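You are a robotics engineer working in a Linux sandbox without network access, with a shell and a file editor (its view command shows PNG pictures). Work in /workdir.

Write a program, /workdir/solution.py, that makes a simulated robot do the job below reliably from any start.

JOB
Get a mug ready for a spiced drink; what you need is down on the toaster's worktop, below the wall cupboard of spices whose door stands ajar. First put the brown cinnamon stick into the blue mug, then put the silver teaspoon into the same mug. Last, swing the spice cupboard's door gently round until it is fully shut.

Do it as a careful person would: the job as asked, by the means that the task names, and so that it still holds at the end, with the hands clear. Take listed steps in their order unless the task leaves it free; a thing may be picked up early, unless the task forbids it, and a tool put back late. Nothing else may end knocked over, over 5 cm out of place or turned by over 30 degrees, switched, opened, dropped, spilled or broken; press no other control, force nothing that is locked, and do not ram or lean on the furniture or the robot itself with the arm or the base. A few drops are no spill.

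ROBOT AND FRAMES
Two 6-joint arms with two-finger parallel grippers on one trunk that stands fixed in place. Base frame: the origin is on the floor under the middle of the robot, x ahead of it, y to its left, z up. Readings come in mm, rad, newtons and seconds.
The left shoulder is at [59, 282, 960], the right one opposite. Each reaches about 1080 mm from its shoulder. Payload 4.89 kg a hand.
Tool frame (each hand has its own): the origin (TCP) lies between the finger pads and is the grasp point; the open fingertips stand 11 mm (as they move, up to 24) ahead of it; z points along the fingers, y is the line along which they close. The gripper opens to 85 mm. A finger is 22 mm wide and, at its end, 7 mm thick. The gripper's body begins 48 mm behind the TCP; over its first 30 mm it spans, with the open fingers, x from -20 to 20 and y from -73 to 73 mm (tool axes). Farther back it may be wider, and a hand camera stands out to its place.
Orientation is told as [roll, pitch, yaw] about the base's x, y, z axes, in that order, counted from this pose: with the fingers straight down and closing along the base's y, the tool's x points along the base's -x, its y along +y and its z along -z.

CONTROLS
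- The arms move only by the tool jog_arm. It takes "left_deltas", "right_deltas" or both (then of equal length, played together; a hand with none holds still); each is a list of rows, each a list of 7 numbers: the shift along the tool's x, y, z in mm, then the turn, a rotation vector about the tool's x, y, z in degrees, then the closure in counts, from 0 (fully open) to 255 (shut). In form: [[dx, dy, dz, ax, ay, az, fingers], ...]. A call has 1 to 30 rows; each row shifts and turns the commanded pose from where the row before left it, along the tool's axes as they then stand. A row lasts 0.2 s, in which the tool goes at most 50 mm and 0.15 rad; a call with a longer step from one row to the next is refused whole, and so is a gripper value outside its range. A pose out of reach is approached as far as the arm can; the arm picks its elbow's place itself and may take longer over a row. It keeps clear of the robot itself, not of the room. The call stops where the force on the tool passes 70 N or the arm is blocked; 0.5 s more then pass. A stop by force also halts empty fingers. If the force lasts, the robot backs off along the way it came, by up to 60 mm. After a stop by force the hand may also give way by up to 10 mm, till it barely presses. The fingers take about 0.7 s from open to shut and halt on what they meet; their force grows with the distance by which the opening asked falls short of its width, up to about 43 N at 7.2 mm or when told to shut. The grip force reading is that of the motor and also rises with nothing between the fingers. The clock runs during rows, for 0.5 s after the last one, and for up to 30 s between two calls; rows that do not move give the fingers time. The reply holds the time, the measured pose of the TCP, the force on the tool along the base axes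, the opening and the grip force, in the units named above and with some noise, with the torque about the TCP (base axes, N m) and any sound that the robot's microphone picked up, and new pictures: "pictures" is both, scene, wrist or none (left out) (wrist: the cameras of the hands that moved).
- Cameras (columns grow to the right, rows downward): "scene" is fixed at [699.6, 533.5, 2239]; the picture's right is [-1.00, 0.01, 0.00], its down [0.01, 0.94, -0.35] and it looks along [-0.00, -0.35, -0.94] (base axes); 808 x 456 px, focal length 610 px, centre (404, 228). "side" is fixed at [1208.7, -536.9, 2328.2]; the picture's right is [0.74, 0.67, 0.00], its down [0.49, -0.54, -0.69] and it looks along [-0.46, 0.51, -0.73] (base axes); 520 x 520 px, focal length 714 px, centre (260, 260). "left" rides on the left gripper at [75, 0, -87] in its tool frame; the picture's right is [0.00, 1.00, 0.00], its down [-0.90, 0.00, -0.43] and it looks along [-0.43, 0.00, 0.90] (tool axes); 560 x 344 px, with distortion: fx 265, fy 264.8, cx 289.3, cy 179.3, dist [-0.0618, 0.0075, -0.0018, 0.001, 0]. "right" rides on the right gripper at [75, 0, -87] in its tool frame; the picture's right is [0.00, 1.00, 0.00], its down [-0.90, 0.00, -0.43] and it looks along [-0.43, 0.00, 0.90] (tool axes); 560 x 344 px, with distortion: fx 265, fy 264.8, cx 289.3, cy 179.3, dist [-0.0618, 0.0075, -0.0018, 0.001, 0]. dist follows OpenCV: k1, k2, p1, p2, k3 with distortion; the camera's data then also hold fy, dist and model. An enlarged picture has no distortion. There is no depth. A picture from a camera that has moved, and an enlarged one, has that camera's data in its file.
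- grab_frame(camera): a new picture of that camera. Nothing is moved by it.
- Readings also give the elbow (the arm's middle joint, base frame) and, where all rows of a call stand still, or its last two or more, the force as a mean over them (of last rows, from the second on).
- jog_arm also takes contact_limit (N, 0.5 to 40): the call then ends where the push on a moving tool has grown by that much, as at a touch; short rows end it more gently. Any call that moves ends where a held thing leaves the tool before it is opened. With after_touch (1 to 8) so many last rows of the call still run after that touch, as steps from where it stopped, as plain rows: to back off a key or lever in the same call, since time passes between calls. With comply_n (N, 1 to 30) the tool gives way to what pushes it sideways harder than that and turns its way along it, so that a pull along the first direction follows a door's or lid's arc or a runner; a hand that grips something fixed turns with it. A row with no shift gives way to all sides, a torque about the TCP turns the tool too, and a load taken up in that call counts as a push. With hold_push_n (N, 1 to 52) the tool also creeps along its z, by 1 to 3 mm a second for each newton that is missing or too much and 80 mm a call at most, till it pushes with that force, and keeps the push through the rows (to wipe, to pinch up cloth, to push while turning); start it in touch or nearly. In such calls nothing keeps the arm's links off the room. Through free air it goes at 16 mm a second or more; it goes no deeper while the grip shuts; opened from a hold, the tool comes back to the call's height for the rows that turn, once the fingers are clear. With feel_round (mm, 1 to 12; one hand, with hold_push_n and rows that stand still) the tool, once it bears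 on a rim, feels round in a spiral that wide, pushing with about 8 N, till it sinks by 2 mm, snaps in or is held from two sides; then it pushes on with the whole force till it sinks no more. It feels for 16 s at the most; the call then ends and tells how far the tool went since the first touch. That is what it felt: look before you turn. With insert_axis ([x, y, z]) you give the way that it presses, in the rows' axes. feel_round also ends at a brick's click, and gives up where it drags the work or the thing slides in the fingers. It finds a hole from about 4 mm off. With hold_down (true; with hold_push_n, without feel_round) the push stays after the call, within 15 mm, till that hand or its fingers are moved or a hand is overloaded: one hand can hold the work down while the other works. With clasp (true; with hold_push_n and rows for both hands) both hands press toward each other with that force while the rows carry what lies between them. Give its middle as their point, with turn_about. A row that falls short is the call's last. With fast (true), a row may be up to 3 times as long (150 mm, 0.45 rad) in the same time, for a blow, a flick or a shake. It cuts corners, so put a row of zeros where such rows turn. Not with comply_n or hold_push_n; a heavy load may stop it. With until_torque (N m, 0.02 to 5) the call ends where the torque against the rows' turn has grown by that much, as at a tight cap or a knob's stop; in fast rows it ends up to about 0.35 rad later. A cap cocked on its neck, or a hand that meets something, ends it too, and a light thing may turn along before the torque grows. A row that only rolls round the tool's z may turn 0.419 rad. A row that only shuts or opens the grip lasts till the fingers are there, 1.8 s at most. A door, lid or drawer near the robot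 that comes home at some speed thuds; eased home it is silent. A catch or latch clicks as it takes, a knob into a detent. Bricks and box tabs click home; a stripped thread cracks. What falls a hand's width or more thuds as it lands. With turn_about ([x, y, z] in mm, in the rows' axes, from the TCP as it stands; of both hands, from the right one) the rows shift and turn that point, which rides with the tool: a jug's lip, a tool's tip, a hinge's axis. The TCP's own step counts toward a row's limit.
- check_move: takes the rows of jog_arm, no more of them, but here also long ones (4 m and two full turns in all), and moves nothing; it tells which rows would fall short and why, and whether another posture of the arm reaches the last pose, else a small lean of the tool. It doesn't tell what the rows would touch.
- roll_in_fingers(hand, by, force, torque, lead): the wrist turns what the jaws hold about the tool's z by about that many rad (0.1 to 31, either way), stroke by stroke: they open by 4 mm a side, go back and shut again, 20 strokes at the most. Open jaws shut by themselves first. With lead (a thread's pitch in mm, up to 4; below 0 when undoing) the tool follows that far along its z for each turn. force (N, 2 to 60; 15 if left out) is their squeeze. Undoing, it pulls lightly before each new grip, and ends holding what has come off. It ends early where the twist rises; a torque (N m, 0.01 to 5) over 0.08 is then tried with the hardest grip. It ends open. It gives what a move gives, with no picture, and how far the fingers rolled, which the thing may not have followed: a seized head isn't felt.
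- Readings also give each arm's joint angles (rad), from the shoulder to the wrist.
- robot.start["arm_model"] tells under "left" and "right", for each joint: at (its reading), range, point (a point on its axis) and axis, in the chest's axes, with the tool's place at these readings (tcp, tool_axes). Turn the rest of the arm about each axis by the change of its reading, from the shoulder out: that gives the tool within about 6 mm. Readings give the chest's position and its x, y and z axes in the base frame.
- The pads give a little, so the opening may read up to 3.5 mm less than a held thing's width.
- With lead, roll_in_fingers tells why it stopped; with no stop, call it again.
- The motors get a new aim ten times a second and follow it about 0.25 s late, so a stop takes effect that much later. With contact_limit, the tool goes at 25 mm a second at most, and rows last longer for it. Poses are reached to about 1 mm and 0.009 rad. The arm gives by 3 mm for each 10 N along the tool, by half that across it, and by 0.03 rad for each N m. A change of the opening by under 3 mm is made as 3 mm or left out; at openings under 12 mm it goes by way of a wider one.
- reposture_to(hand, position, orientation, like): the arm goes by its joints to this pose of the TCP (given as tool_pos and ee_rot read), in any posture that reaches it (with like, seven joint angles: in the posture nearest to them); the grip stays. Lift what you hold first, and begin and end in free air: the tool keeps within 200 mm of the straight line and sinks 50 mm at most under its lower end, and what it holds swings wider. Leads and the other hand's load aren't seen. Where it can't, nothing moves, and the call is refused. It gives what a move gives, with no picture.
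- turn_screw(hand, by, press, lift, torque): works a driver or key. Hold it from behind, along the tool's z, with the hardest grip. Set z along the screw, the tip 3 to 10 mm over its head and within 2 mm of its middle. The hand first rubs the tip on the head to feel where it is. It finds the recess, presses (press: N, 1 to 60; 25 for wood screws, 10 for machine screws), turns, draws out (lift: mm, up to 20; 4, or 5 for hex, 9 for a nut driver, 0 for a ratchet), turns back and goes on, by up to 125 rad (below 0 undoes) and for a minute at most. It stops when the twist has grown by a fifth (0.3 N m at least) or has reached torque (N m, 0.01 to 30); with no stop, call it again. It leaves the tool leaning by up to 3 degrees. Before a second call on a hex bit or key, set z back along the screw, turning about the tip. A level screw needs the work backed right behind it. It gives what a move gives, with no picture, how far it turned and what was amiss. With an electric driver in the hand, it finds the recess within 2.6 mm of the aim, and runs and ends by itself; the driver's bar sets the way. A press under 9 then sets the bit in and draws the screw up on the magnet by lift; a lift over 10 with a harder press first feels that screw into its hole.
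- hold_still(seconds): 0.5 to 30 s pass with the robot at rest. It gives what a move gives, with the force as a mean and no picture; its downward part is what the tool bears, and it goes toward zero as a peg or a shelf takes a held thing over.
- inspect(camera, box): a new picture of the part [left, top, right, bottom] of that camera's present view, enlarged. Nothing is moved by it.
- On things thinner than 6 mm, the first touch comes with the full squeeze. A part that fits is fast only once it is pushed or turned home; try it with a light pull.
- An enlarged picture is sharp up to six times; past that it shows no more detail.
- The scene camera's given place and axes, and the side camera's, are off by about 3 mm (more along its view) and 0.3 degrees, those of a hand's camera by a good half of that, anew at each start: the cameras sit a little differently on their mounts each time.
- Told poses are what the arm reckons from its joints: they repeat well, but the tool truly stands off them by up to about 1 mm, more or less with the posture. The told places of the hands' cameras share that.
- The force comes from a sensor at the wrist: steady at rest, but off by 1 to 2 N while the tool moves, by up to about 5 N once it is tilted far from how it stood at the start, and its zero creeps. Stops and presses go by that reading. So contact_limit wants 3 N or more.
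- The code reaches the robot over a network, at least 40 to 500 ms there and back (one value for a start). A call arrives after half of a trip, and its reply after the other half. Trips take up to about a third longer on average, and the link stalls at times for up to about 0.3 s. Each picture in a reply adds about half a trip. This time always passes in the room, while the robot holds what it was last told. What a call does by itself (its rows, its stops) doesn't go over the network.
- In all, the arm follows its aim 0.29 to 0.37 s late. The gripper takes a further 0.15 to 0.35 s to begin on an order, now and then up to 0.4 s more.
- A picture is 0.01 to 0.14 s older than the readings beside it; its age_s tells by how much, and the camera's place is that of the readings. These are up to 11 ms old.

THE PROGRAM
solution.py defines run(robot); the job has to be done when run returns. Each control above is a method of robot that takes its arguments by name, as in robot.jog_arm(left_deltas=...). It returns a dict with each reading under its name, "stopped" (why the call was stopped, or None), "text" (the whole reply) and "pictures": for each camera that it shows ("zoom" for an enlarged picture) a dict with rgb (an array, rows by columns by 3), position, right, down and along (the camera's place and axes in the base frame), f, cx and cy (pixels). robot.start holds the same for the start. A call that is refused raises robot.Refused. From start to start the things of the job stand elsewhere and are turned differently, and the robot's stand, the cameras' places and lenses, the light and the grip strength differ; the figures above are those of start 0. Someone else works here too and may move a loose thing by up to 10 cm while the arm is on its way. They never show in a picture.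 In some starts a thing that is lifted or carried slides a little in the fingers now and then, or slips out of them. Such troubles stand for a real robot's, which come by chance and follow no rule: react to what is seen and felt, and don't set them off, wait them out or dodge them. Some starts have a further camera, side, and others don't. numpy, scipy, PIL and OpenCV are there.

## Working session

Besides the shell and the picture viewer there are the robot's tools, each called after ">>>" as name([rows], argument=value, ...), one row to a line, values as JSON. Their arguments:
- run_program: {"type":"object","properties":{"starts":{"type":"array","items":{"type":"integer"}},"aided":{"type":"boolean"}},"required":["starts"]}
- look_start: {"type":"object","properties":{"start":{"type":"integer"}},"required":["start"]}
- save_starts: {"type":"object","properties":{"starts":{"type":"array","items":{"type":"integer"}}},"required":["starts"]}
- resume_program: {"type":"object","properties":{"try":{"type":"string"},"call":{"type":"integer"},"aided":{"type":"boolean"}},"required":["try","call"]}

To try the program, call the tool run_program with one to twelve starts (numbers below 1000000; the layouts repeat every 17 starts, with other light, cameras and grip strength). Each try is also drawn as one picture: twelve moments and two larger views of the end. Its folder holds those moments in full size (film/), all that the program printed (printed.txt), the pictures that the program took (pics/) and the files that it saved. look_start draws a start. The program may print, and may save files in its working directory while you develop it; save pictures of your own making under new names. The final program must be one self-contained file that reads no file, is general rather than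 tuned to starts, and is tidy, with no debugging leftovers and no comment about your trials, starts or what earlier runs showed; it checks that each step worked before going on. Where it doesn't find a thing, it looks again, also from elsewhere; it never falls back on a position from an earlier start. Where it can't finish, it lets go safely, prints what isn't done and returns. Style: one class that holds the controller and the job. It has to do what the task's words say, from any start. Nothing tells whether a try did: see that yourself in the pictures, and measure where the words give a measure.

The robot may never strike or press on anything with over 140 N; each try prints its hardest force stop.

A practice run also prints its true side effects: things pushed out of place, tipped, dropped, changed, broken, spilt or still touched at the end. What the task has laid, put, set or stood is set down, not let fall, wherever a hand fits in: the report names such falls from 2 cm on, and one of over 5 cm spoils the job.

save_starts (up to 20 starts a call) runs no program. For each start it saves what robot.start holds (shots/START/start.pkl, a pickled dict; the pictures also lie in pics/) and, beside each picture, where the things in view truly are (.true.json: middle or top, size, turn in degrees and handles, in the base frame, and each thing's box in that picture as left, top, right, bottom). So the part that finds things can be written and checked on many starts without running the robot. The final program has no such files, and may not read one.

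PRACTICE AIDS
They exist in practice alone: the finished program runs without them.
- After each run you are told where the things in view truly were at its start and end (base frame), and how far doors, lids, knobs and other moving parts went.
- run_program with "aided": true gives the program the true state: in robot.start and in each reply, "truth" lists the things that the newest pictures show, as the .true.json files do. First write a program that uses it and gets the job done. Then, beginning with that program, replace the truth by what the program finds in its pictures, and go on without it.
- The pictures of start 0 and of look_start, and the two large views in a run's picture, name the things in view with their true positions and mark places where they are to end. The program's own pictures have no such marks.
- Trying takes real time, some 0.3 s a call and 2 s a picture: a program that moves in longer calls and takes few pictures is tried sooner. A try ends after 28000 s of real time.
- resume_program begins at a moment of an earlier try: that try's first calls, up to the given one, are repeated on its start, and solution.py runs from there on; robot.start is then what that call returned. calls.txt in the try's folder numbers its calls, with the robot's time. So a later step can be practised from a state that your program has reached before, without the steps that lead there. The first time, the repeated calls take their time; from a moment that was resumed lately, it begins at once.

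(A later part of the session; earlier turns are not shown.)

>>> run_program(starts=[4000,4001,4002,4003,4004,4005,4006,4007,4008], aided=true)

```text
start 4000: the program ran to its end; ended at 307 s after 104 calls; force stops 0; side effects: none; picture: runs/027_start4000/film.png
truly, at the start (base frame, mm): cinnamon stick middle [839.0, 60.0, 914.0], turned 71.0 degrees; teaspoon middle [711.0, 205.0, 913.0], turned -135.0 degrees; spice cupboard door middle [855.0, 260.0, 1673.0], turned to 35.0 degrees (shut 0.0, open 100.0); blue mug middle [594.0, 403.0, 956.0], turned 136.0 degrees; cooker front right burner knob middle [435.0, 389.0, 818.0], turned to 0.0 degrees (shut 0.0, open 170.0)
truly, at the end (base frame, mm): cinnamon stick middle [608.0, 391.0, 940.0], turned -6.0 degrees; teaspoon middle [622.0, 390.0, 982.0], turned -3.0 degrees; spice cupboard door middle [933.0, 397.0, 1673.0], turned to -0.0 degrees (shut 0.0, open 100.0); toaster lever middle [982.0, 439.0, 1036.0], slid to -0.0 (shut 0.0, open 76.0); blue mug middle [594.0, 403.0, 956.0], turned 136.0 degrees
truly, parts that move: spice cupboard door turns from 0 (shut) to 100 (open) degrees: 35 at the start, -0 to 35 on the way, -0 at the end; cooker front right burner knob turns from 0 (shut) to 170 (open) degrees: 0 at the start, 0 to 0 on the way, 0 at the end; dishwasher power button slides from 0 (shut) to 2 (open) mm: -0 at the start, -0 to -0 on the way, -0 at the end; dishwasher program dial turns from 0 (shut) to 240 (open) degrees: 0 at the start, 0 to 0 on the way, 0 at the end; cooker back right burner knob turns from 0 (shut) to 170 (open) degrees: -0 at the start, -0 to -0 on the way, -0 at the end; cooker back left burner knob turns from 0 (shut) to 170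 (open) degrees: -0 at the start, -0 to -0 on the way, -0 at the end; toaster lever slides from 0 (shut) to 76 (open) mm: -0 at the start, -0 to -0 on the way, -0 at the end; cooker front left burner knob turns from 0 (shut) to 170 (open) degrees: 0 at the start, 0 to 0 on the way, 0 at the end
obs 24 t 305.7 picks 6

start 4001: the program ran to its end; ended at 192 s after 68 calls; force stops 0; side effects: none; picture: runs/027_start4001/film.png
truly, at the start (base frame, mm): cinnamon stick middle [727.0, 315.0, 914.0], turned -55.0 degrees; tea mug top [681.0, 452.0, 916.0], turned 27.0 degrees; teaspoon middle [777.0, 160.0, 913.0], turned -150.0 degrees; spice cupboard door middle [855.0, 260.0, 1673.0], turned to 35.0 degrees (shut 0.0, open 100.0); blue mug middle [698.0, 460.0, 956.0], turned 27.0 degrees; cooker front right burner knob middle [435.0, 389.0, 818.0], turned to 0.0 degrees (shut 0.0, open 170.0)
truly, at the end (base frame, mm): cinnamon stick middle [681.0, 452.0, 941.0], turned 2.0 degrees; teaspoon middle [695.0, 452.0, 981.0], turned 1.0 degrees; spice cupboard door middle [933.0, 397.0, 1673.0], turned to -0.0 degrees (shut 0.0, open 100.0); toaster lever middle [982.0, 439.0, 1036.0], slid to -0.0 (shut 0.0, open 76.0); blue mug middle [698.0, 460.0, 956.0], turned 27.0 degrees
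truly, parts that move: spice cupboard door turns from 0 (shut) to 100 (open) degrees: 35 at the start, -0 to 35 on the way, -0 at the end; cooker front right burner knob turns from 0 (shut) to 170 (open) degrees: 0 at the start, 0 to 0 on the way, 0 at the end; dishwasher program dial turns from 0 (shut) to 240 (open) degrees: 0 at the start, 0 to 0 on the way, 0 at the end; dishwasher power button slides from 0 (shut) to 2 (open) mm: -0 at the start, -0 to -0 on the way, -0 at the end; cooker back right burner knob turns from 0 (shut) to 170 (open) degrees: -0 at the start, -0 to -0 on the way, -0 at the end; dishwasher start button slides from 0 (shut) to 2 (open) mm: -0 at the start, -0 to -0 on the way, -0 at the end; cooker back left burner knob turns from 0 (shut) to 170 (open) degrees: -0 at the start, -0 to -0 on the way, -0 at the end; cooker front left burner knob turns from 0 (shut) to 170 (open) degrees: 0 at the start, 0 to 0 on the way, 0 at the end
obs 13 t 192.2 picks 3

start 4002: the program ran to its end; ended at 166 s after 55 calls; force stops 0; side effects: none; picture: runs/027_start4002/film.png
truly, at the start (base frame, mm): cinnamon stick middle [844.0, 320.0, 914.0], turned -19.0 degrees; tea mug top [680.0, 433.0, 916.0], turned 176.0 degrees; teaspoon middle [796.0, 204.0, 913.0], turned 130.0 degrees; spice cupboard door middle [820.0, 295.0, 1673.0], turned to 35.0 degrees (shut 0.0, open 100.0); blue mug middle [661.0, 435.0, 956.0], turned 176.0 degrees; cooker front right burner knob middle [400.0, 424.0, 818.0], turned to 0.0 degrees (shut 0.0, open 170.0)
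truly, at the end (base frame, mm): cinnamon stick middle [680.0, 433.0, 941.0], turned -179.0 degrees; teaspoon middle [694.0, 431.0, 982.0], turned -1.0 degrees; spice cupboard door middle [897.0, 432.0, 1673.0], turned to -0.0 degrees (shut 0.0, open 100.0); blue mug middle [661.0, 435.0, 956.0], turned 176.0 degrees; toaster lever middle [947.0, 474.0, 1036.0], slid to -0.0 (shut 0.0, open 76.0)
truly, parts that move: spice cupboard door turns from 0 (shut) to 100 (open) degrees: 35 at the start, -0 to 35 on the way, -0 at the end; cooker front right burner knob turns from 0 (shut) to 170 (open) degrees: 0 at the start, 0 to 0 on the way, 0 at the end; dishwasher program dial turns from 0 (shut) to 240 (open) degrees: 0 at the start, 0 to 0 on the way, 0 at the end; toaster browning dial turns from 0 (shut) to 250 (open) degrees: 100 at the start, 100 to 100 on the way, 100 at the end; dishwasher start button slides from 0 (shut) to 2 (open) mm: -0 at the start, -0 to -0 on the way, -0 at the end; cooker back right burner knob turns from 0 (shut) to 170 (open) degrees: -0 at the start, -0 to -0 on the way, -0 at the end; toaster lever slides from 0 (shut) to 76 (open) mm: -0 at the start, -0 to -0 on the way, -0 at the end
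obs 10 t 165.0 picks 2

start 4003: the program ran to its end; ended at 135 s after 51 calls; force stops 0; side effects: none; picture: runs/027_start4003/film.png
truly, at the start (base frame, mm): cinnamon stick middle [603.0, 269.0, 914.0], turned 39.0 degrees; tea mug top [677.0, 494.0, 916.0], turned -176.0 degrees; teaspoon middle [760.0, 224.0, 913.0], turned -35.0 degrees; spice cupboard door middle [820.0, 295.0, 1673.0], turned to 35.0 degrees (shut 0.0, open 100.0); blue mug middle [658.0, 493.0, 956.0], turned -176.0 degrees; cooker front right burner knob middle [400.0, 424.0, 818.0], turned to 0.0 degrees (shut 0.0, open 170.0)
truly, at the end (base frame, mm): cinnamon stick middle [677.0, 494.0, 941.0], turned 9.0 degrees; teaspoon middle [691.0, 498.0, 982.0], turned 10.0 degrees; spice cupboard door middle [897.0, 432.0, 1673.0], turned to -0.0 degrees (shut 0.0, open 100.0); toaster lever middle [947.0, 474.0, 1036.0], slid to -0.0 (shut 0.0, open 76.0); blue mug middle [658.0, 493.0, 956.0], turned -177.0 degrees
truly, parts that move: spice cupboard door turns from 0 (shut) to 100 (open) degrees: 35 at the start, -0 to 35 on the way, -0 at the end; cooker front right burner knob turns from 0 (shut) to 170 (open) degrees: 0 at the start, 0 to 0 on the way, 0 at the end; dishwasher program dial turns from 0 (shut) to 240 (open) degrees: 0 at the start, 0 to 0 on the way, 0 at the end; cooker back right burner knob turns from 0 (shut) to 170 (open) degrees: -0 at the start, -0 to -0 on the way, -0 at the end; dishwasher start button slides from 0 (shut) to 2 (open) mm: -0 at the start, -0 to -0 on the way, -0 at the end; cooker back left burner knob turns from 0 (shut) to 170 (open) degrees: -0 at the start, -0 to -0 on the way, -0 at the end;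 toaster lever slides from 0 (shut) to 76 (open) mm: -0 at the start, -0 to -0 on the way, -0 at the end
obs 10 t 134.5 picks 2

start 4004: the program ran to its end; ended at 157 s after 57 calls; force stops 0; side effects: none; picture: runs/027_start4004/film.png
truly, at the start (base frame, mm): cinnamon stick middle [959.0, 71.0, 914.0], turned 25.0 degrees; tea mug top [824.0, 290.0, 916.0], turned 67.0 degrees; teaspoon middle [715.0, 194.0, 913.0], turned 12.0 degrees; spice cupboard door middle [891.0, 225.0, 1673.0], turned to 35.0 degrees (shut 0.0, open 100.0); cooker front right burner knob middle [471.0, 353.0, 818.0], turned to 0.0 degrees (shut 0.0, open 170.0); blue mug middle [832.0, 307.0, 956.0], turned 67.0 degrees; cooker back right burner knob middle [427.0, 397.0, 818.0], turned to -0.0 degrees (shut 0.0, open 170.0)
truly, at the end (base frame, mm): cinnamon stick middle [836.0, 287.0, 950.0], turned 157.0 degrees; tea mug top [824.0, 290.0, 916.0], turned 67.0 degrees; teaspoon middle [837.0, 288.0, 973.0], turned -10.0 degrees; spice cupboard door middle [968.0, 361.0, 1673.0], turned to -0.0 degrees (shut 0.0, open 100.0); toaster lever middle [1018.0, 404.0, 1036.0], slid to -0.0 (shut 0.0, open 76.0); blue mug middle [832.0, 307.0, 956.0], turned 67.0 degrees
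truly, parts that move: spice cupboard door turns from 0 (shut) to 100 (open) degrees: 35 at the start, -0 to 35 on the way, -0 at the end; cooker front right burner knob turns from 0 (shut) to 170 (open) degrees: 0 at the start, 0 to 0 on the way, 0 at the end; cooker back right burner knob turns from 0 (shut) to 170 (open) degrees: -0 at the start, -0 to -0 on the way, -0 at the end; toaster lever slides from 0 (shut) to 76 (open) mm: -0 at the start, -0 to -0 on the way, -0 at the end; dishwasher program dial turns from 0 (shut) to 240 (open) degrees: 0 at the start, 0 to 0 on the way, 0 at the end; dishwasher power button slides from 0 (shut) to 2 (open) mm: -0 at the start, -0 to -0 on the way, -0 at the end; dishwasher start button slides from 0 (shut) to 2 (open) mm: -0 at the start, -0 to -0 on the way, -0 at the end; cooker back left burner knob turns from 0 (shut) to 170 (open) degrees: -0 at the start, -0 to -0 on the way, -0 at the end
obs 12 t 157.0 picks 2

start 4005: the program ran to its end; ended at 146 s after 52 calls; force stops 0; side effects: none; picture: runs/027_start4005/film.png
truly, at the start (base frame, mm): cinnamon stick middle [675.0, 231.0, 914.0], turned 65.0 degrees; tea mug top [675.0, 350.0, 916.0], turned -129.0 degrees; teaspoon middle [878.0, 227.0, 913.0], turned 27.0 degrees; spice cupboard door middle [855.0, 260.0, 1673.0], turned to 35.0 degrees (shut 0.0, open 100.0); blue mug middle [664.0, 336.0, 956.0], turned -129.0 degrees; cooker front right burner knob middle [435.0, 389.0, 818.0], turned to 0.0 degrees (shut 0.0, open 170.0)
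truly, at the end (base frame, mm): cinnamon stick middle [687.0, 346.0, 951.0], turned 158.0 degrees; teaspoon middle [689.0, 350.0, 974.0], turned -4.0 degrees; spice cupboard door middle [933.0, 397.0, 1673.0], turned to -0.0 degrees (shut 0.0, open 100.0); blue mug middle [664.0, 336.0, 956.0], turned -129.0 degrees; toaster lever middle [982.0, 439.0, 1036.0], slid to -0.0 (shut 0.0, open 76.0)
truly, parts that move: spice cupboard door turns from 0 (shut) to 100 (open) degrees: 35 at the start, -0 to 35 on the way, -0 at the end; cooker front right burner knob turns from 0 (shut) to 170 (open) degrees: 0 at the start, 0 to 0 on the way, 0 at the end; dishwasher program dial turns from 0 (shut) to 240 (open) degrees: 0 at the start, 0 to 0 on the way, 0 at the end; dishwasher power button slides from 0 (shut) to 2 (open) mm: -0 at the start, -0 to -0 on the way, -0 at the end; toaster lever slides from 0 (shut) to 76 (open) mm: -0 at the start, -0 to -0 on the way, -0 at the end; cooker back right burner knob turns from 0 (shut) to 170 (open) degrees: -0 at the start, -0 to -0 on the way, -0 at the end; cooker back left burner knob turns from 0 (shut) to 170 (open) degrees: -0 at the start, -0 to -0 on the way, -0 at the end; dishwasher start button slides from 0 (shut) to 2 (open) mm: -0 at the start, -0 to -0 on the way, -0 at the end
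obs 10 t 145.8 picks 2

start 4006: the program ran to its end; ended at 156 s after 55 calls; force stops 0; side effects: none; picture: runs/027_start4006/film.png
truly, at the start (base frame, mm): cinnamon stick middle [723.0, 305.0, 914.0], turned 165.0 degrees; tea mug top [640.0, 523.0, 916.0], turned 6.0 degrees; teaspoon middle [848.0, 141.0, 913.0], turned -104.0 degrees; spice cupboard door middle [820.0, 295.0, 1673.0], turned to 35.0 degrees (shut 0.0, open 100.0); blue mug middle [658.0, 524.0, 956.0], turned 6.0 degrees; cooker front right burner knob middle [400.0, 424.0, 818.0], turned to 0.0 degrees (shut 0.0, open 170.0)
truly, at the end (base frame, mm): cinnamon stick middle [656.0, 526.0, 953.0], turned 11.0 degrees; tea mug top [640.0, 523.0, 916.0], turned 6.0 degrees; teaspoon middle [656.0, 526.0, 979.0], turned 11.0 degrees; spice cupboard door middle [897.0, 432.0, 1673.0], turned to -0.0 degrees (shut 0.0, open 100.0); toaster lever middle [947.0, 474.0, 1036.0], slid to -0.0 (shut 0.0, open 76.0); blue mug middle [658.0, 524.0, 956.0], turned 6.0 degrees
truly, parts that move: spice cupboard door turns from 0 (shut) to 100 (open) degrees: 35 at the start, -0 to 35 on the way, -0 at the end; cooker front right burner knob turns from 0 (shut) to 170 (open) degrees: 0 at the start, 0 to 0 on the way, 0 at the end; cooker back right burner knob turns from 0 (shut) to 170 (open) degrees: -0 at the start, -0 to -0 on the way, -0 at the end; dishwasher program dial turns from 0 (shut) to 240 (open) degrees: 0 at the start, 0 to 0 on the way, 0 at the end; dishwasher start button slides from 0 (shut) to 2 (open) mm: -0 at the start, -0 to -0 on the way, -0 at the end; toaster browning dial turns from 0 (shut) to 250 (open) degrees: 100 at the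 start, 100 to 100 on the way, 100 at the end; toaster lever slides from 0 (shut) to 76 (open) mm: -0 at the start, -0 to -0 on the way, -0 at the end
obs 10 t 155.6 picks 2

start 4007: the program ran to its end; ended at 195 s after 69 calls; force stops 0; side effects: none; picture: runs/027_start4007/film.png
truly, at the start (base frame, mm): cinnamon stick middle [579.0, 295.0, 914.0], turned -34.0 degrees; teaspoon middle [833.0, 236.0, 913.0], turned 71.0 degrees; spice cupboard door middle [820.0, 295.0, 1673.0], turned to 35.0 degrees (shut 0.0, open 100.0); blue mug middle [727.0, 336.0, 956.0], turned -42.0 degrees; cooker front right burner knob middle [400.0, 424.0, 818.0], turned to 0.0 degrees (shut 0.0, open 170.0)
truly, at the end (base frame, mm): cinnamon stick middle [724.0, 339.0, 953.0], turned -36.0 degrees; teaspoon middle [724.0, 337.0, 978.0], turned -37.0 degrees; spice cupboard door middle [897.0, 432.0, 1673.0], turned to -0.0 degrees (shut 0.0, open 100.0); toaster lever middle [947.0, 474.0, 1036.0], slid to -0.0 (shut 0.0, open 76.0); blue mug middle [727.0, 336.0, 956.0], turned -42.0 degrees
truly, parts that move: spice cupboard door turns from 0 (shut) to 100 (open) degrees: 35 at the start, -0 to 35 on the way, -0 at the end; cooker front right burner knob turns from 0 (shut) to 170 (open) degrees: 0 at the start, 0 to 0 on the way, 0 at the end; toaster lever slides from 0 (shut) to 76 (open) mm: -0 at the start, -0 to -0 on the way, -0 at the end; dishwasher program dial turns from 0 (shut) to 240 (open) degrees: 0 at the start, 0 to 0 on the way, 0 at the end; dishwasher start button slides from 0 (shut) to 2 (open) mm: -0 at the start, -0 to -0 on the way, -0 at the end; cooker back right burner knob turns from 0 (shut) to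 170 (open) degrees: -0 at the start, -0 to -0 on the way, -0 at the end; cooker back left burner knob turns from 0 (shut) to 170 (open) degrees: -0 at the start, -0 to -0 on the way, -0 at the end; cooker front left burner knob turns from 0 (shut) to 170 (open) degrees: 0 at the start, 0 to 0 on the way, 0 at the end
obs 14 t 194.8 picks 3

start 4008: the program ran to its end; ended at 139 s after 52 calls; force stops 0; side effects: none; picture: runs/027_start4008/film.png
truly, at the start (base frame, mm): cinnamon stick middle [790.0, 226.0, 914.0], turned -67.0 degrees; tea mug top [726.0, 449.0, 916.0], turned 142.0 degrees; teaspoon middle [677.0, 275.0, 913.0], turned 51.0 degrees; spice cupboard door middle [855.0, 260.0, 1673.0], turned to 35.0 degrees (shut 0.0, open 100.0); blue mug middle [712.0, 461.0, 956.0], turned 142.0 degrees; cooker front right burner knob middle [435.0, 389.0, 818.0], turned to 0.0 degrees (shut 0.0, open 170.0)
truly, at the end (base frame, mm): cinnamon stick middle [727.0, 450.0, 941.0], turned -177.0 degrees; teaspoon middle [742.0, 447.0, 982.0], turned 1.0 degrees; spice cupboard door middle [933.0, 397.0, 1673.0], turned to -0.0 degrees (shut 0.0, open 100.0); blue mug middle [712.0, 461.0, 956.0], turned 142.0 degrees; toaster lever middle [982.0, 439.0, 1036.0], slid to -0.0 (shut 0.0, open 76.0)
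truly, parts that move: spice cupboard door turns from 0 (shut) to 100 (open) degrees: 35 at the start, -0 to 35 on the way, -0 at the end; cooker front right burner knob turns from 0 (shut) to 170 (open) degrees: 0 at the start, 0 to 0 on the way, 0 at the end; dishwasher program dial turns from 0 (shut) to 240 (open) degrees: 0 at the start, 0 to 0 on the way, 0 at the end; dishwasher power button slides from 0 (shut) to 2 (open) mm: -0 at the start, -0 to -0 on the way, -0 at the end; cooker back right burner knob turns from 0 (shut) to 170 (open) degrees: -0 at the start, -0 to -0 on the way, -0 at the end; dishwasher start button slides from 0 (shut) to 2 (open) mm: -0 at the start, -0 to -0 on the way, -0 at the end; cooker back left burner knob turns from 0 (shut) to 170 (open) degrees: -0 at the start, -0 to -0 on the way, -0 at the end; toaster lever slides from 0 (shut) to 76 (open) mm: -0 at the start, -0 to -0 on the way, -0 at the end
obs 10 t 138.9 picks 2
```

```bash
cd /workdir && cp main.py solution.py && python rep.py 027 && grep -vE "OBS" runs/027_start4000/dev.txt | sed -n 24,100p | cut -c1-150
```

```text
027_start4000 door:35.5 s s P:cinn[ 71 -42] r22 in:T P:teas[-135 -20] r57 SLIP@t94pick miss s P:teas[-137 -20] r57 SLIP@t132go_close P:teas[-128 -20] r57 SLIP@t165go_close s P:teas[-117 -20] r57 SLIP@t196pick miss s s s s s P:teas[-116 -20] r57 in:T door:35.1 click door:None | held 5,6
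027_start4001 door:35.1 s P:cinn[-55 -42] r34 in:T P:teas[-152 -20] r57 SLIP@t90go_close s P:teas[-150 -20] r57 in:T door:34.2 click door:None | held 4,3
027_start4002 door:34.6 s P:cinn[162 -34] r26 in:T P:teas[130 -20] r40 in:T door:34.6 click door:None | held 3,1
027_start4003 door:33.7 s P:cinn[ 38 -50] r27 in:T P:teas[-36 -10] r19 in:T door:34.6 click door:None | held 2,1
027_start4004 door:34.6 s s P:cinn[-155 -50] r36 in:T s P:teas[13 0] r23 in:T door:35.1 click door:None | held 2,1
027_start4005 door:34.6 s P:cinn[-117 -50] r36 in:T P:teas[29 0] r32 in:T door:34.6 click door:None | held 3,2
027_start4006 door:35.1 s P:cinn[164 -50] r18 in:T P:teas[-105 -20] r26 in:T door:35.1 click door:None | held 2,1
027_start4007 door:34.6 s P:cinn[-41 -50] r22 in:T P:teas[ 73 -20] r14 SLIP@t90go_close s s P:teas[ 78 -20] r11 in:T door:34.6 click door:None | held 2,4
027_start4008 door:35.1 s P:cinn[113 -42] r32 in:T P:teas[ 52 -10] r33 in:T door:35.1 click door:None | held 3,1
t82 approach 29 [677. 172. 977.] [-135.  -20.] w 29.6 0.1   
t84 approach 1 [677. 173. 977.] [-135.  -20.] w 29.6 0.0   
t86 touch_down 7 [678. 173. 942.] [-135.  -20.] w 29.6 0.0   
t90 touch_down 13 [677. 172. 936.] [-135.  -20.] w 29.6 0.2 row 13 (left hand): the force on the tool changed by as much as   
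t92 pick 4 [677. 172. 936.] [-135.  -20.] w 12.2 27.8   HELD d [-2.  0. -1.] tilt 1
t94 pick 9 [678. 173. 963.] [-135.  -20.] w 0.0 22.8 row 6 (left hand): the held thing left the tool; the commanded p  
PICKED False
t99 search 18 [635. 189. 976.] [-64.  13.] w 30.0 0.0   
t104 search 18 [ 631.  267. 1083.] [10. 35.] w 30.0 0.0   
PICK teaspoon cost 24 [-137.  -20.] room 57
t111 approach 18 [639. 174. 980.] [-62.   3.] w 30.0 0.0   
t115 approach 18 [676. 174. 977.] [-137.  -20.] w 30.0 0.0   
t118 approach 1 [676. 174. 977.] [-137.  -20.] w 30.0 0.0   
t120 touch_down 8 [676. 174. 942.] [-137.  -20.] w 30.0 0.1   
t124 touch_down 14 [676. 174. 936.] [-137.  -20.] w 30.0 0.1 row 14 (left hand): the force on the tool changed by as much as   
t126 pick 4 [676. 174. 936.] [-137.  -20.] w 12.2 27.8   HELD d [-3.  0. -2.] tilt 1
t129 pick 9 [676. 174. 976.] [-137.  -20.] w 12.2 27.9   HELD d [-4. -0. -1.] tilt 1
PICKED True
   CHANGED teaspoon [709.0, 205.0, 952.0] -137.0 -> [716.0, 265.0, 913.0] -127.0 1
t132 go_close 18 [709. 286. 973.] [-116.  -25.] w 0.0 22.2 row 7 (left hand): the held thing left the tool; the commanded p  
t139 go_close 26 [ 592.  389. 1112.] [-3. 15.] w 0.0 22.8   
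PICK teaspoon cost 24 [-128.  -20.] room 57
t148 approach 28 [687. 230. 978.] [-128.  -20.] w 30.0 0.0   
t150 approach 2 [689. 224. 976.] [-126.  -20.] w 30.0 0.1   
t153 touch_down 7 [689. 224. 942.] [-126.  -20.] w 30.0 0.1   
t157 touch_down 14 [689. 224. 936.] [-126.  -20.] w 30.0 0.2 row 14 (left hand): the force on the tool changed by as much as   
t159 pick 4 [690. 224. 936.] [-126.  -20.] w 12.2 27.7   HELD d [-0. -1. -1.] tilt 1
t162 pick 9 [689. 224. 976.] [-126.  -20.] w 12.2 27.7   HELD d [-1. -1. -1.] tilt 1
PICKED True
   CHANGED teaspoon [717.0, 264.0, 952.0] -125.0 -> [730.0, 310.0, 913.0] -116.0 1
t165 go_close 28 [728. 317. 972.] [-106.  -24.] w 0.0 22.4 row 6 (left hand): the held thing left the tool; the commanded p  
t171 go_close 25 [ 592.  392. 1113.] [-3. 15.] w 0.0 22.9   
t175 go_close 10 [ 691.  333. 1025.] [-29.  25.] w 30.0 0.0   
PICK teaspoon cost 23 [-117.  -20.] room 57
t184 approach 23 [709. 268. 977.] [-117.  -20.] w 30.0 0.1   
t186 approach 1 [711. 263. 976.] [-116.  -20.] w 30.0 0.1   
t188 touch_down 7 [710. 264. 942.] [-115.  -20.] w 30.0 0.1   
t192 touch_down 13 [711. 263. 936.] [-115.  -20.] w 30.0 0.1 row 13 (left hand): the force on the tool changed by as much as   
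t194 pick 4 [711. 263. 936.] [-115.  -20.] w 12.2 27.9   HELD d [ 1. -1.  0.] tilt 1
t196 pick 9 [710. 263. 967.] [-115.  -20.] w 0.0 22.5 row 7 (left hand): the held thing left the tool; the commanded p  
PICKED False
t202 search 24 [ 565.  331. 1088.] [-10.  15.] w 30.0 0.1   
t208 search 16 [ 763.  146. 1048.] [-21.  25.] w 30.0 0.1   
t212 search 12 [ 900.  267. 1011.] [-10.  35.] w 30.0 0.1   
t217 search 11 [ 805.  386. 1058.] [-3. 15.] w 30.0 0.0   
t221 go_close 10 [ 696.  331. 1025.] [-29.  25.] w 30.0 0.0   
PICK teaspoon cost 23 [-116.  -20.] room 57
t229 approach 23 [712. 266. 977.] [-116.  -20.] w 30.0 0.1   
t232 approach 1 [712. 260. 977.] [-114.  -20.] w 30.0 0.0   
t234 touch_down 8 [714. 261. 942.] [-114.  -20.] w 30.0 0.1   
t238 touch_down 13 [714. 260. 936.] [-114.  -20.] w 30.0 0.1 row 13 (left hand): the force on the tool changed by as much as   
t240 pick 4 [714. 260. 936.] [-114.  -20.] w 12.2 27.7   HELD d [ 1. -1.  0.] tilt 1
t242 pick 9 [714. 261. 976.] [-114.  -20.] w 12.2 27.8   HELD d [ 1. -1.  0.] tilt 1
PICKED True
t249 go_close 26 [ 591.  391. 1112.] [-3. 15.] w 12.2 27.9   HELD d [1. 0. 2.] tilt 2
t254 come_over_mug 11 [ 628.  390. 1146.] [-3. 49.] w 12.2 27.6   HELD d [-1. -0.  5.] tilt 6
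t260 stand_in_mug 24 [ 610.  391. 1054.] [-3. 49.] w 12.2 27.8   HELD d [1. 0. 1.] tilt -1
t263 stand_in_mug 20 [ 610.  391. 1044.] [-3. 49.] w 12.2 28.1 row 11 (left hand): the force on the tool changed by as much as   HELD d [ 2. -1. -4.] 
   CHANGED teaspoon [610.0, 390.0, 990.0] -2.0 -> [622.0, 390.0, 982.0] -3.0 50
t265 stand_in_mug 4 [ 610.  391. 1044.] [-3. 49.] w 20.1 0.1   
t268 stand_in_mug 13 [ 627.  390. 1145.] [-3. 49.] w 20.1 0.1   
t272 go_close 10 [ 577.  393. 1135.] [-3. 15.] w 30.0 0.1   
INMUG teaspoon True [622.0, 390.0, 982.0]
DOOR 2 35.1 best 35.1 396 rival -34
t279 shut_door 21 [ 699.  206. 1383.] [58. 55.] w 0.0 22.2   
   DOORMOVED 28.9
t285 shut_door 23 [ 712.  294. 1385.] [53. 55.] w 0.0 22.0   
   DOORMOVED 16.5
t290 shut_door 23 [ 741.  376. 1384.] [43. 55.] w 0.0 22.3   
   DOORMOVED -0.0
t296 shut_door 23 [ 789.  453. 1385.] [33. 55.] w 0.0 22.9  click 
t301 shut_door 19 [ 806.  473. 1384.] [31. 55.] w 0.0 22.6   
t302 shut_door 19 [ 806.  473. 1384.] [32. 55.] w 0.0 22.3 row 3 (left hand): the force on the tool changed by as much as w  
t306 shut_door 13 [ 721.  390. 1384.] [30. 56.] w 0.0 22.7   
DOOR 2 None best 14.9 -3 rival -66
```

```bash
cd /workdir && diff main_v3.py main.py | grep '^>' | cut -c3- | head -150; grep -nE "start [0-9]|trial|debug|TODO|open\(|pickle|truth" main.py; python -c "import ast;ast.parse(open('solution.py').read());print('ok')"; cmp main.py solution.py && echo same
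```

```text
TOP, UNDERSIDE = 910.0, 874.0
EDGES = np.array([[[20, 1], [450, 1], [0, 1]], [[-8, 20], [-8, 330], [1, 0]],
                  [[496, 50], [496, 345], [-1, 0]], [[220, 342], [320, 342], [0, -1]]], float)
# The door's free edge, foot and head, outside and inside: first point, last point, and the two faces that meet there.
DOOR_EDGES = np.array([[(start, side, low), (DOOR_WIDTH, side, high), rim, (0, out, 0)]
                       for side, out in ((0, 1), (-DOOR_THICK, -1)) for start, low, high, rim in (
                           (DOOR_WIDTH, DOOR_FOOT, DOOR_HEAD, (1, 0, 0)), (100, DOOR_FOOT, DOOR_FOOT, -UP),
                           (100, DOOR_HEAD, DOOR_HEAD, UP))])
# Nearer to shut than these openings, the door's outline can't be told from the cupboard's.
OPENINGS = np.arange(np.radians(14), np.radians(100), 0.008)
# Views of the door's foot from below.
DOOR_VIEWS = [((250, 150), 430, TURNS + 40, LEANS + 80), ((250, 150), 400, TURNS + 55, LEANS + 92)]
SHUT, LOOSE, OPEN, WIDEST = 0.0, 20.0, 30.0, 85.0
        self.gap = min(float(self.reading("gripper_width")), WIDEST)
        self.places, self.doubt, self.edge_marks = {}, {}, {}
    def door_distance(self, points, angle):
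        """Distance to the door, at this opening or else at its own; an unseen door may be anywhere in its swing."""
        offset, angle = points - self.from_room(*HINGE, 0.0), self.door if angle is None else angle
        if angle is None:
            return np.maximum(np.hypot(offset[..., 0], offset[..., 1]) - DOOR_WIDTH, DOOR_FOOT - offset[..., 2])
        return self.box_distance(offset @ self.door_axes(angle).T, DOOR_PARTS)

        fixed = np.min([self.box_distance(self.to_room(centres), FURNITURE), self.door_distance(centres, door),
    def grab(self, camera):
        return self.robot.grab_frame(camera=camera)["pictures"][camera]

    def room_pictures(self):
        """New pictures of the cameras that are fixed in the room."""
        return [self.grab(camera) for camera in ("scene", "side") if camera in self.robot.start["pictures"]]

        self.edge_marks = {}
        return score > 0.3 and self.trace_worktop(picture)

    def trace_worktop(self, picture):
        """Mark where the wood ends in one more picture and fit the frame to all marks; tells whether they suffice."""
        sees_front = self.to_room(picture["position"])[1] < 0
        for edge, (first, last, inward) in enumerate(EDGES):
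            points = self.from_room(strip[..., 0], strip[..., 1], UNDERSIDE if edge == 0 and sees_front else TOP)
            rise = np.gradient(cv2.blur(wood, (5, 3)), axis=1).argmax(1)
            for step in np.flatnonzero(clear.all(1) & (wood[:, -8:].mean(1) > wood.min(1) + 0.35)):
                self.edge_marks.setdefault((edge, step), []).append(points[step, rise[step]])
        if len(self.edge_marks) < 40:
        marks = np.array([np.median(points, 0) for points in self.edge_marks.values()])
        edges = EDGES[[edge for edge, _ in self.edge_marks]]
            return ((self.to_room(marks)[:, :2] - edges[:, 0]) * edges[:, 2]).sum(1)
        guess = [*self.from_room(*WORKTOP / 2, 0.0)[:2], 300 * self.bearing(self.room[0])]
        gaps(least_squares(gaps, guess, loss="soft_l1", f_scale=3.0).x)
    def door_support(self, picture):
        """For each opening, the length in pixels by which the door's outline would lie on the picture's edges."""
        right, down = cv2.Sobel(logs, -1, 1, 0) / 8, cv2.Sobel(logs, -1, 0, 1) / 8
        slopes = np.stack([right * right, 2 * right * down, down * down], -1).sum(2)
        edges = np.vstack([DOOR_EDGES @ self.door_axes(angle) for angle in OPENINGS])
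        points = self.from_room(*HINGE, 0.0) + np.linspace(edges[:, 0], edges[:, 1], 60, axis=1)
        rays = picture["position"] - points
        outline = (edges[:, 2:] * rays[:, :1]).sum(-1).prod(-1) < 0
        x, y = np.gradient(column, axis=1), np.gradient(row, axis=1)
        length = np.hypot(x, y) + 1e-6
        x, y, weight = x / length, y / length, inside * np.minimum(length, 8)
        slack, fit = np.float32(10 * picture["f"] / np.linalg.norm(rays, axis=-1)), 0
        for shift in np.linspace(-1, 1, 21, dtype=np.float32):
            beside = column + shift * slack * y, row - shift * slack * x
            xx, xy, yy = cv2.split(cv2.remap(slopes, *beside, cv2.INTER_LINEAR))
            across, along = xx * y * y - xy * x * y + yy * x * x, xx * x * x + xy * x * y + yy * y * y
            fit = np.maximum(fit, (weight * across / (across + 30 * along + 1e-3)).sum(1) * (1 - 0.35 * shift ** 2))
        return (outline * (fit - 0.3 * weight.sum(1))).reshape(len(OPENINGS), -1).sum(1)

    def find_door(self, pictures):
        """The door's opening, or None unless the pictures together show it open beyond doubt."""
        support = sum(self.door_support(picture) for picture in pictures)
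        angle = OPENINGS[support.argmax()]
        needed = max(65 + 30 * len(pictures), 1.6 * support[abs(OPENINGS - angle) > np.radians(8)].max())
        return angle if support.max() > needed and angle > OPENINGS[8] else None
        broad = cv2.morphologyEx(np.uint8(~on_top | (steel > 0.5)), cv2.MORPH_OPEN, self.disc(47))
        on_top &= cv2.dilate(broad & on_top, self.disc(7)) == 0
    def observe(self):
        """Update the places of the mug and the lying things by a new picture; gives it, and the names seen in it."""
        picture, grid, seen = self.grab("left"), self.grid((-50, -50), WORKTOP + (50, 90), 1.0), []
        self.trace_worktop(picture)
        fingers = round(255 * (1 - self.gap / WIDEST))
        """Find the worktop, if need be with the hand drawn back and turned, and then the door."""
        home, turns = self.pose(), [0.0, 0.5, -0.5]
        while not self.find_worktop(self.grab("left")):
            if not turns:
                raise RuntimeError("the worktop is not in sight")
            self.follow([home + [-90, 0, 0, turns.pop(0), 0.2]])
        self.observe()
        pictures, views = self.room_pictures(), list(DOOR_VIEWS)
        self.door = self.find_door(pictures)
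        while self.door is None:
            if not views:
                raise RuntimeError("the cupboard's door is not in sight")
            spot, *view = views.pop(0)
            if self.go(self.viewpoint(self.from_room(*spot, DOOR_FOOT), *view)):
                pictures.append(self.grab("left"))
                self.door = self.find_door(pictures) or self.find_door(pictures[-1:])
    def search(self, name, first_view=0):
        for spot, *view in [(None,)] + VIEWS[first_view:] + VIEWS[:first_view]:
        """Get one thing into the mug, starting afresh whenever it has been moved or has slipped.

        Late attempts begin their search from other views, in case the first one misleads.
        """
        for attempt in range(20):
                self.search(thing, max(attempt - 3, 0) % len(VIEWS))
        self.door = self.find_door(self.room_pictures()) or self.door
            seen = self.find_door(self.room_pictures())
ok
same
```

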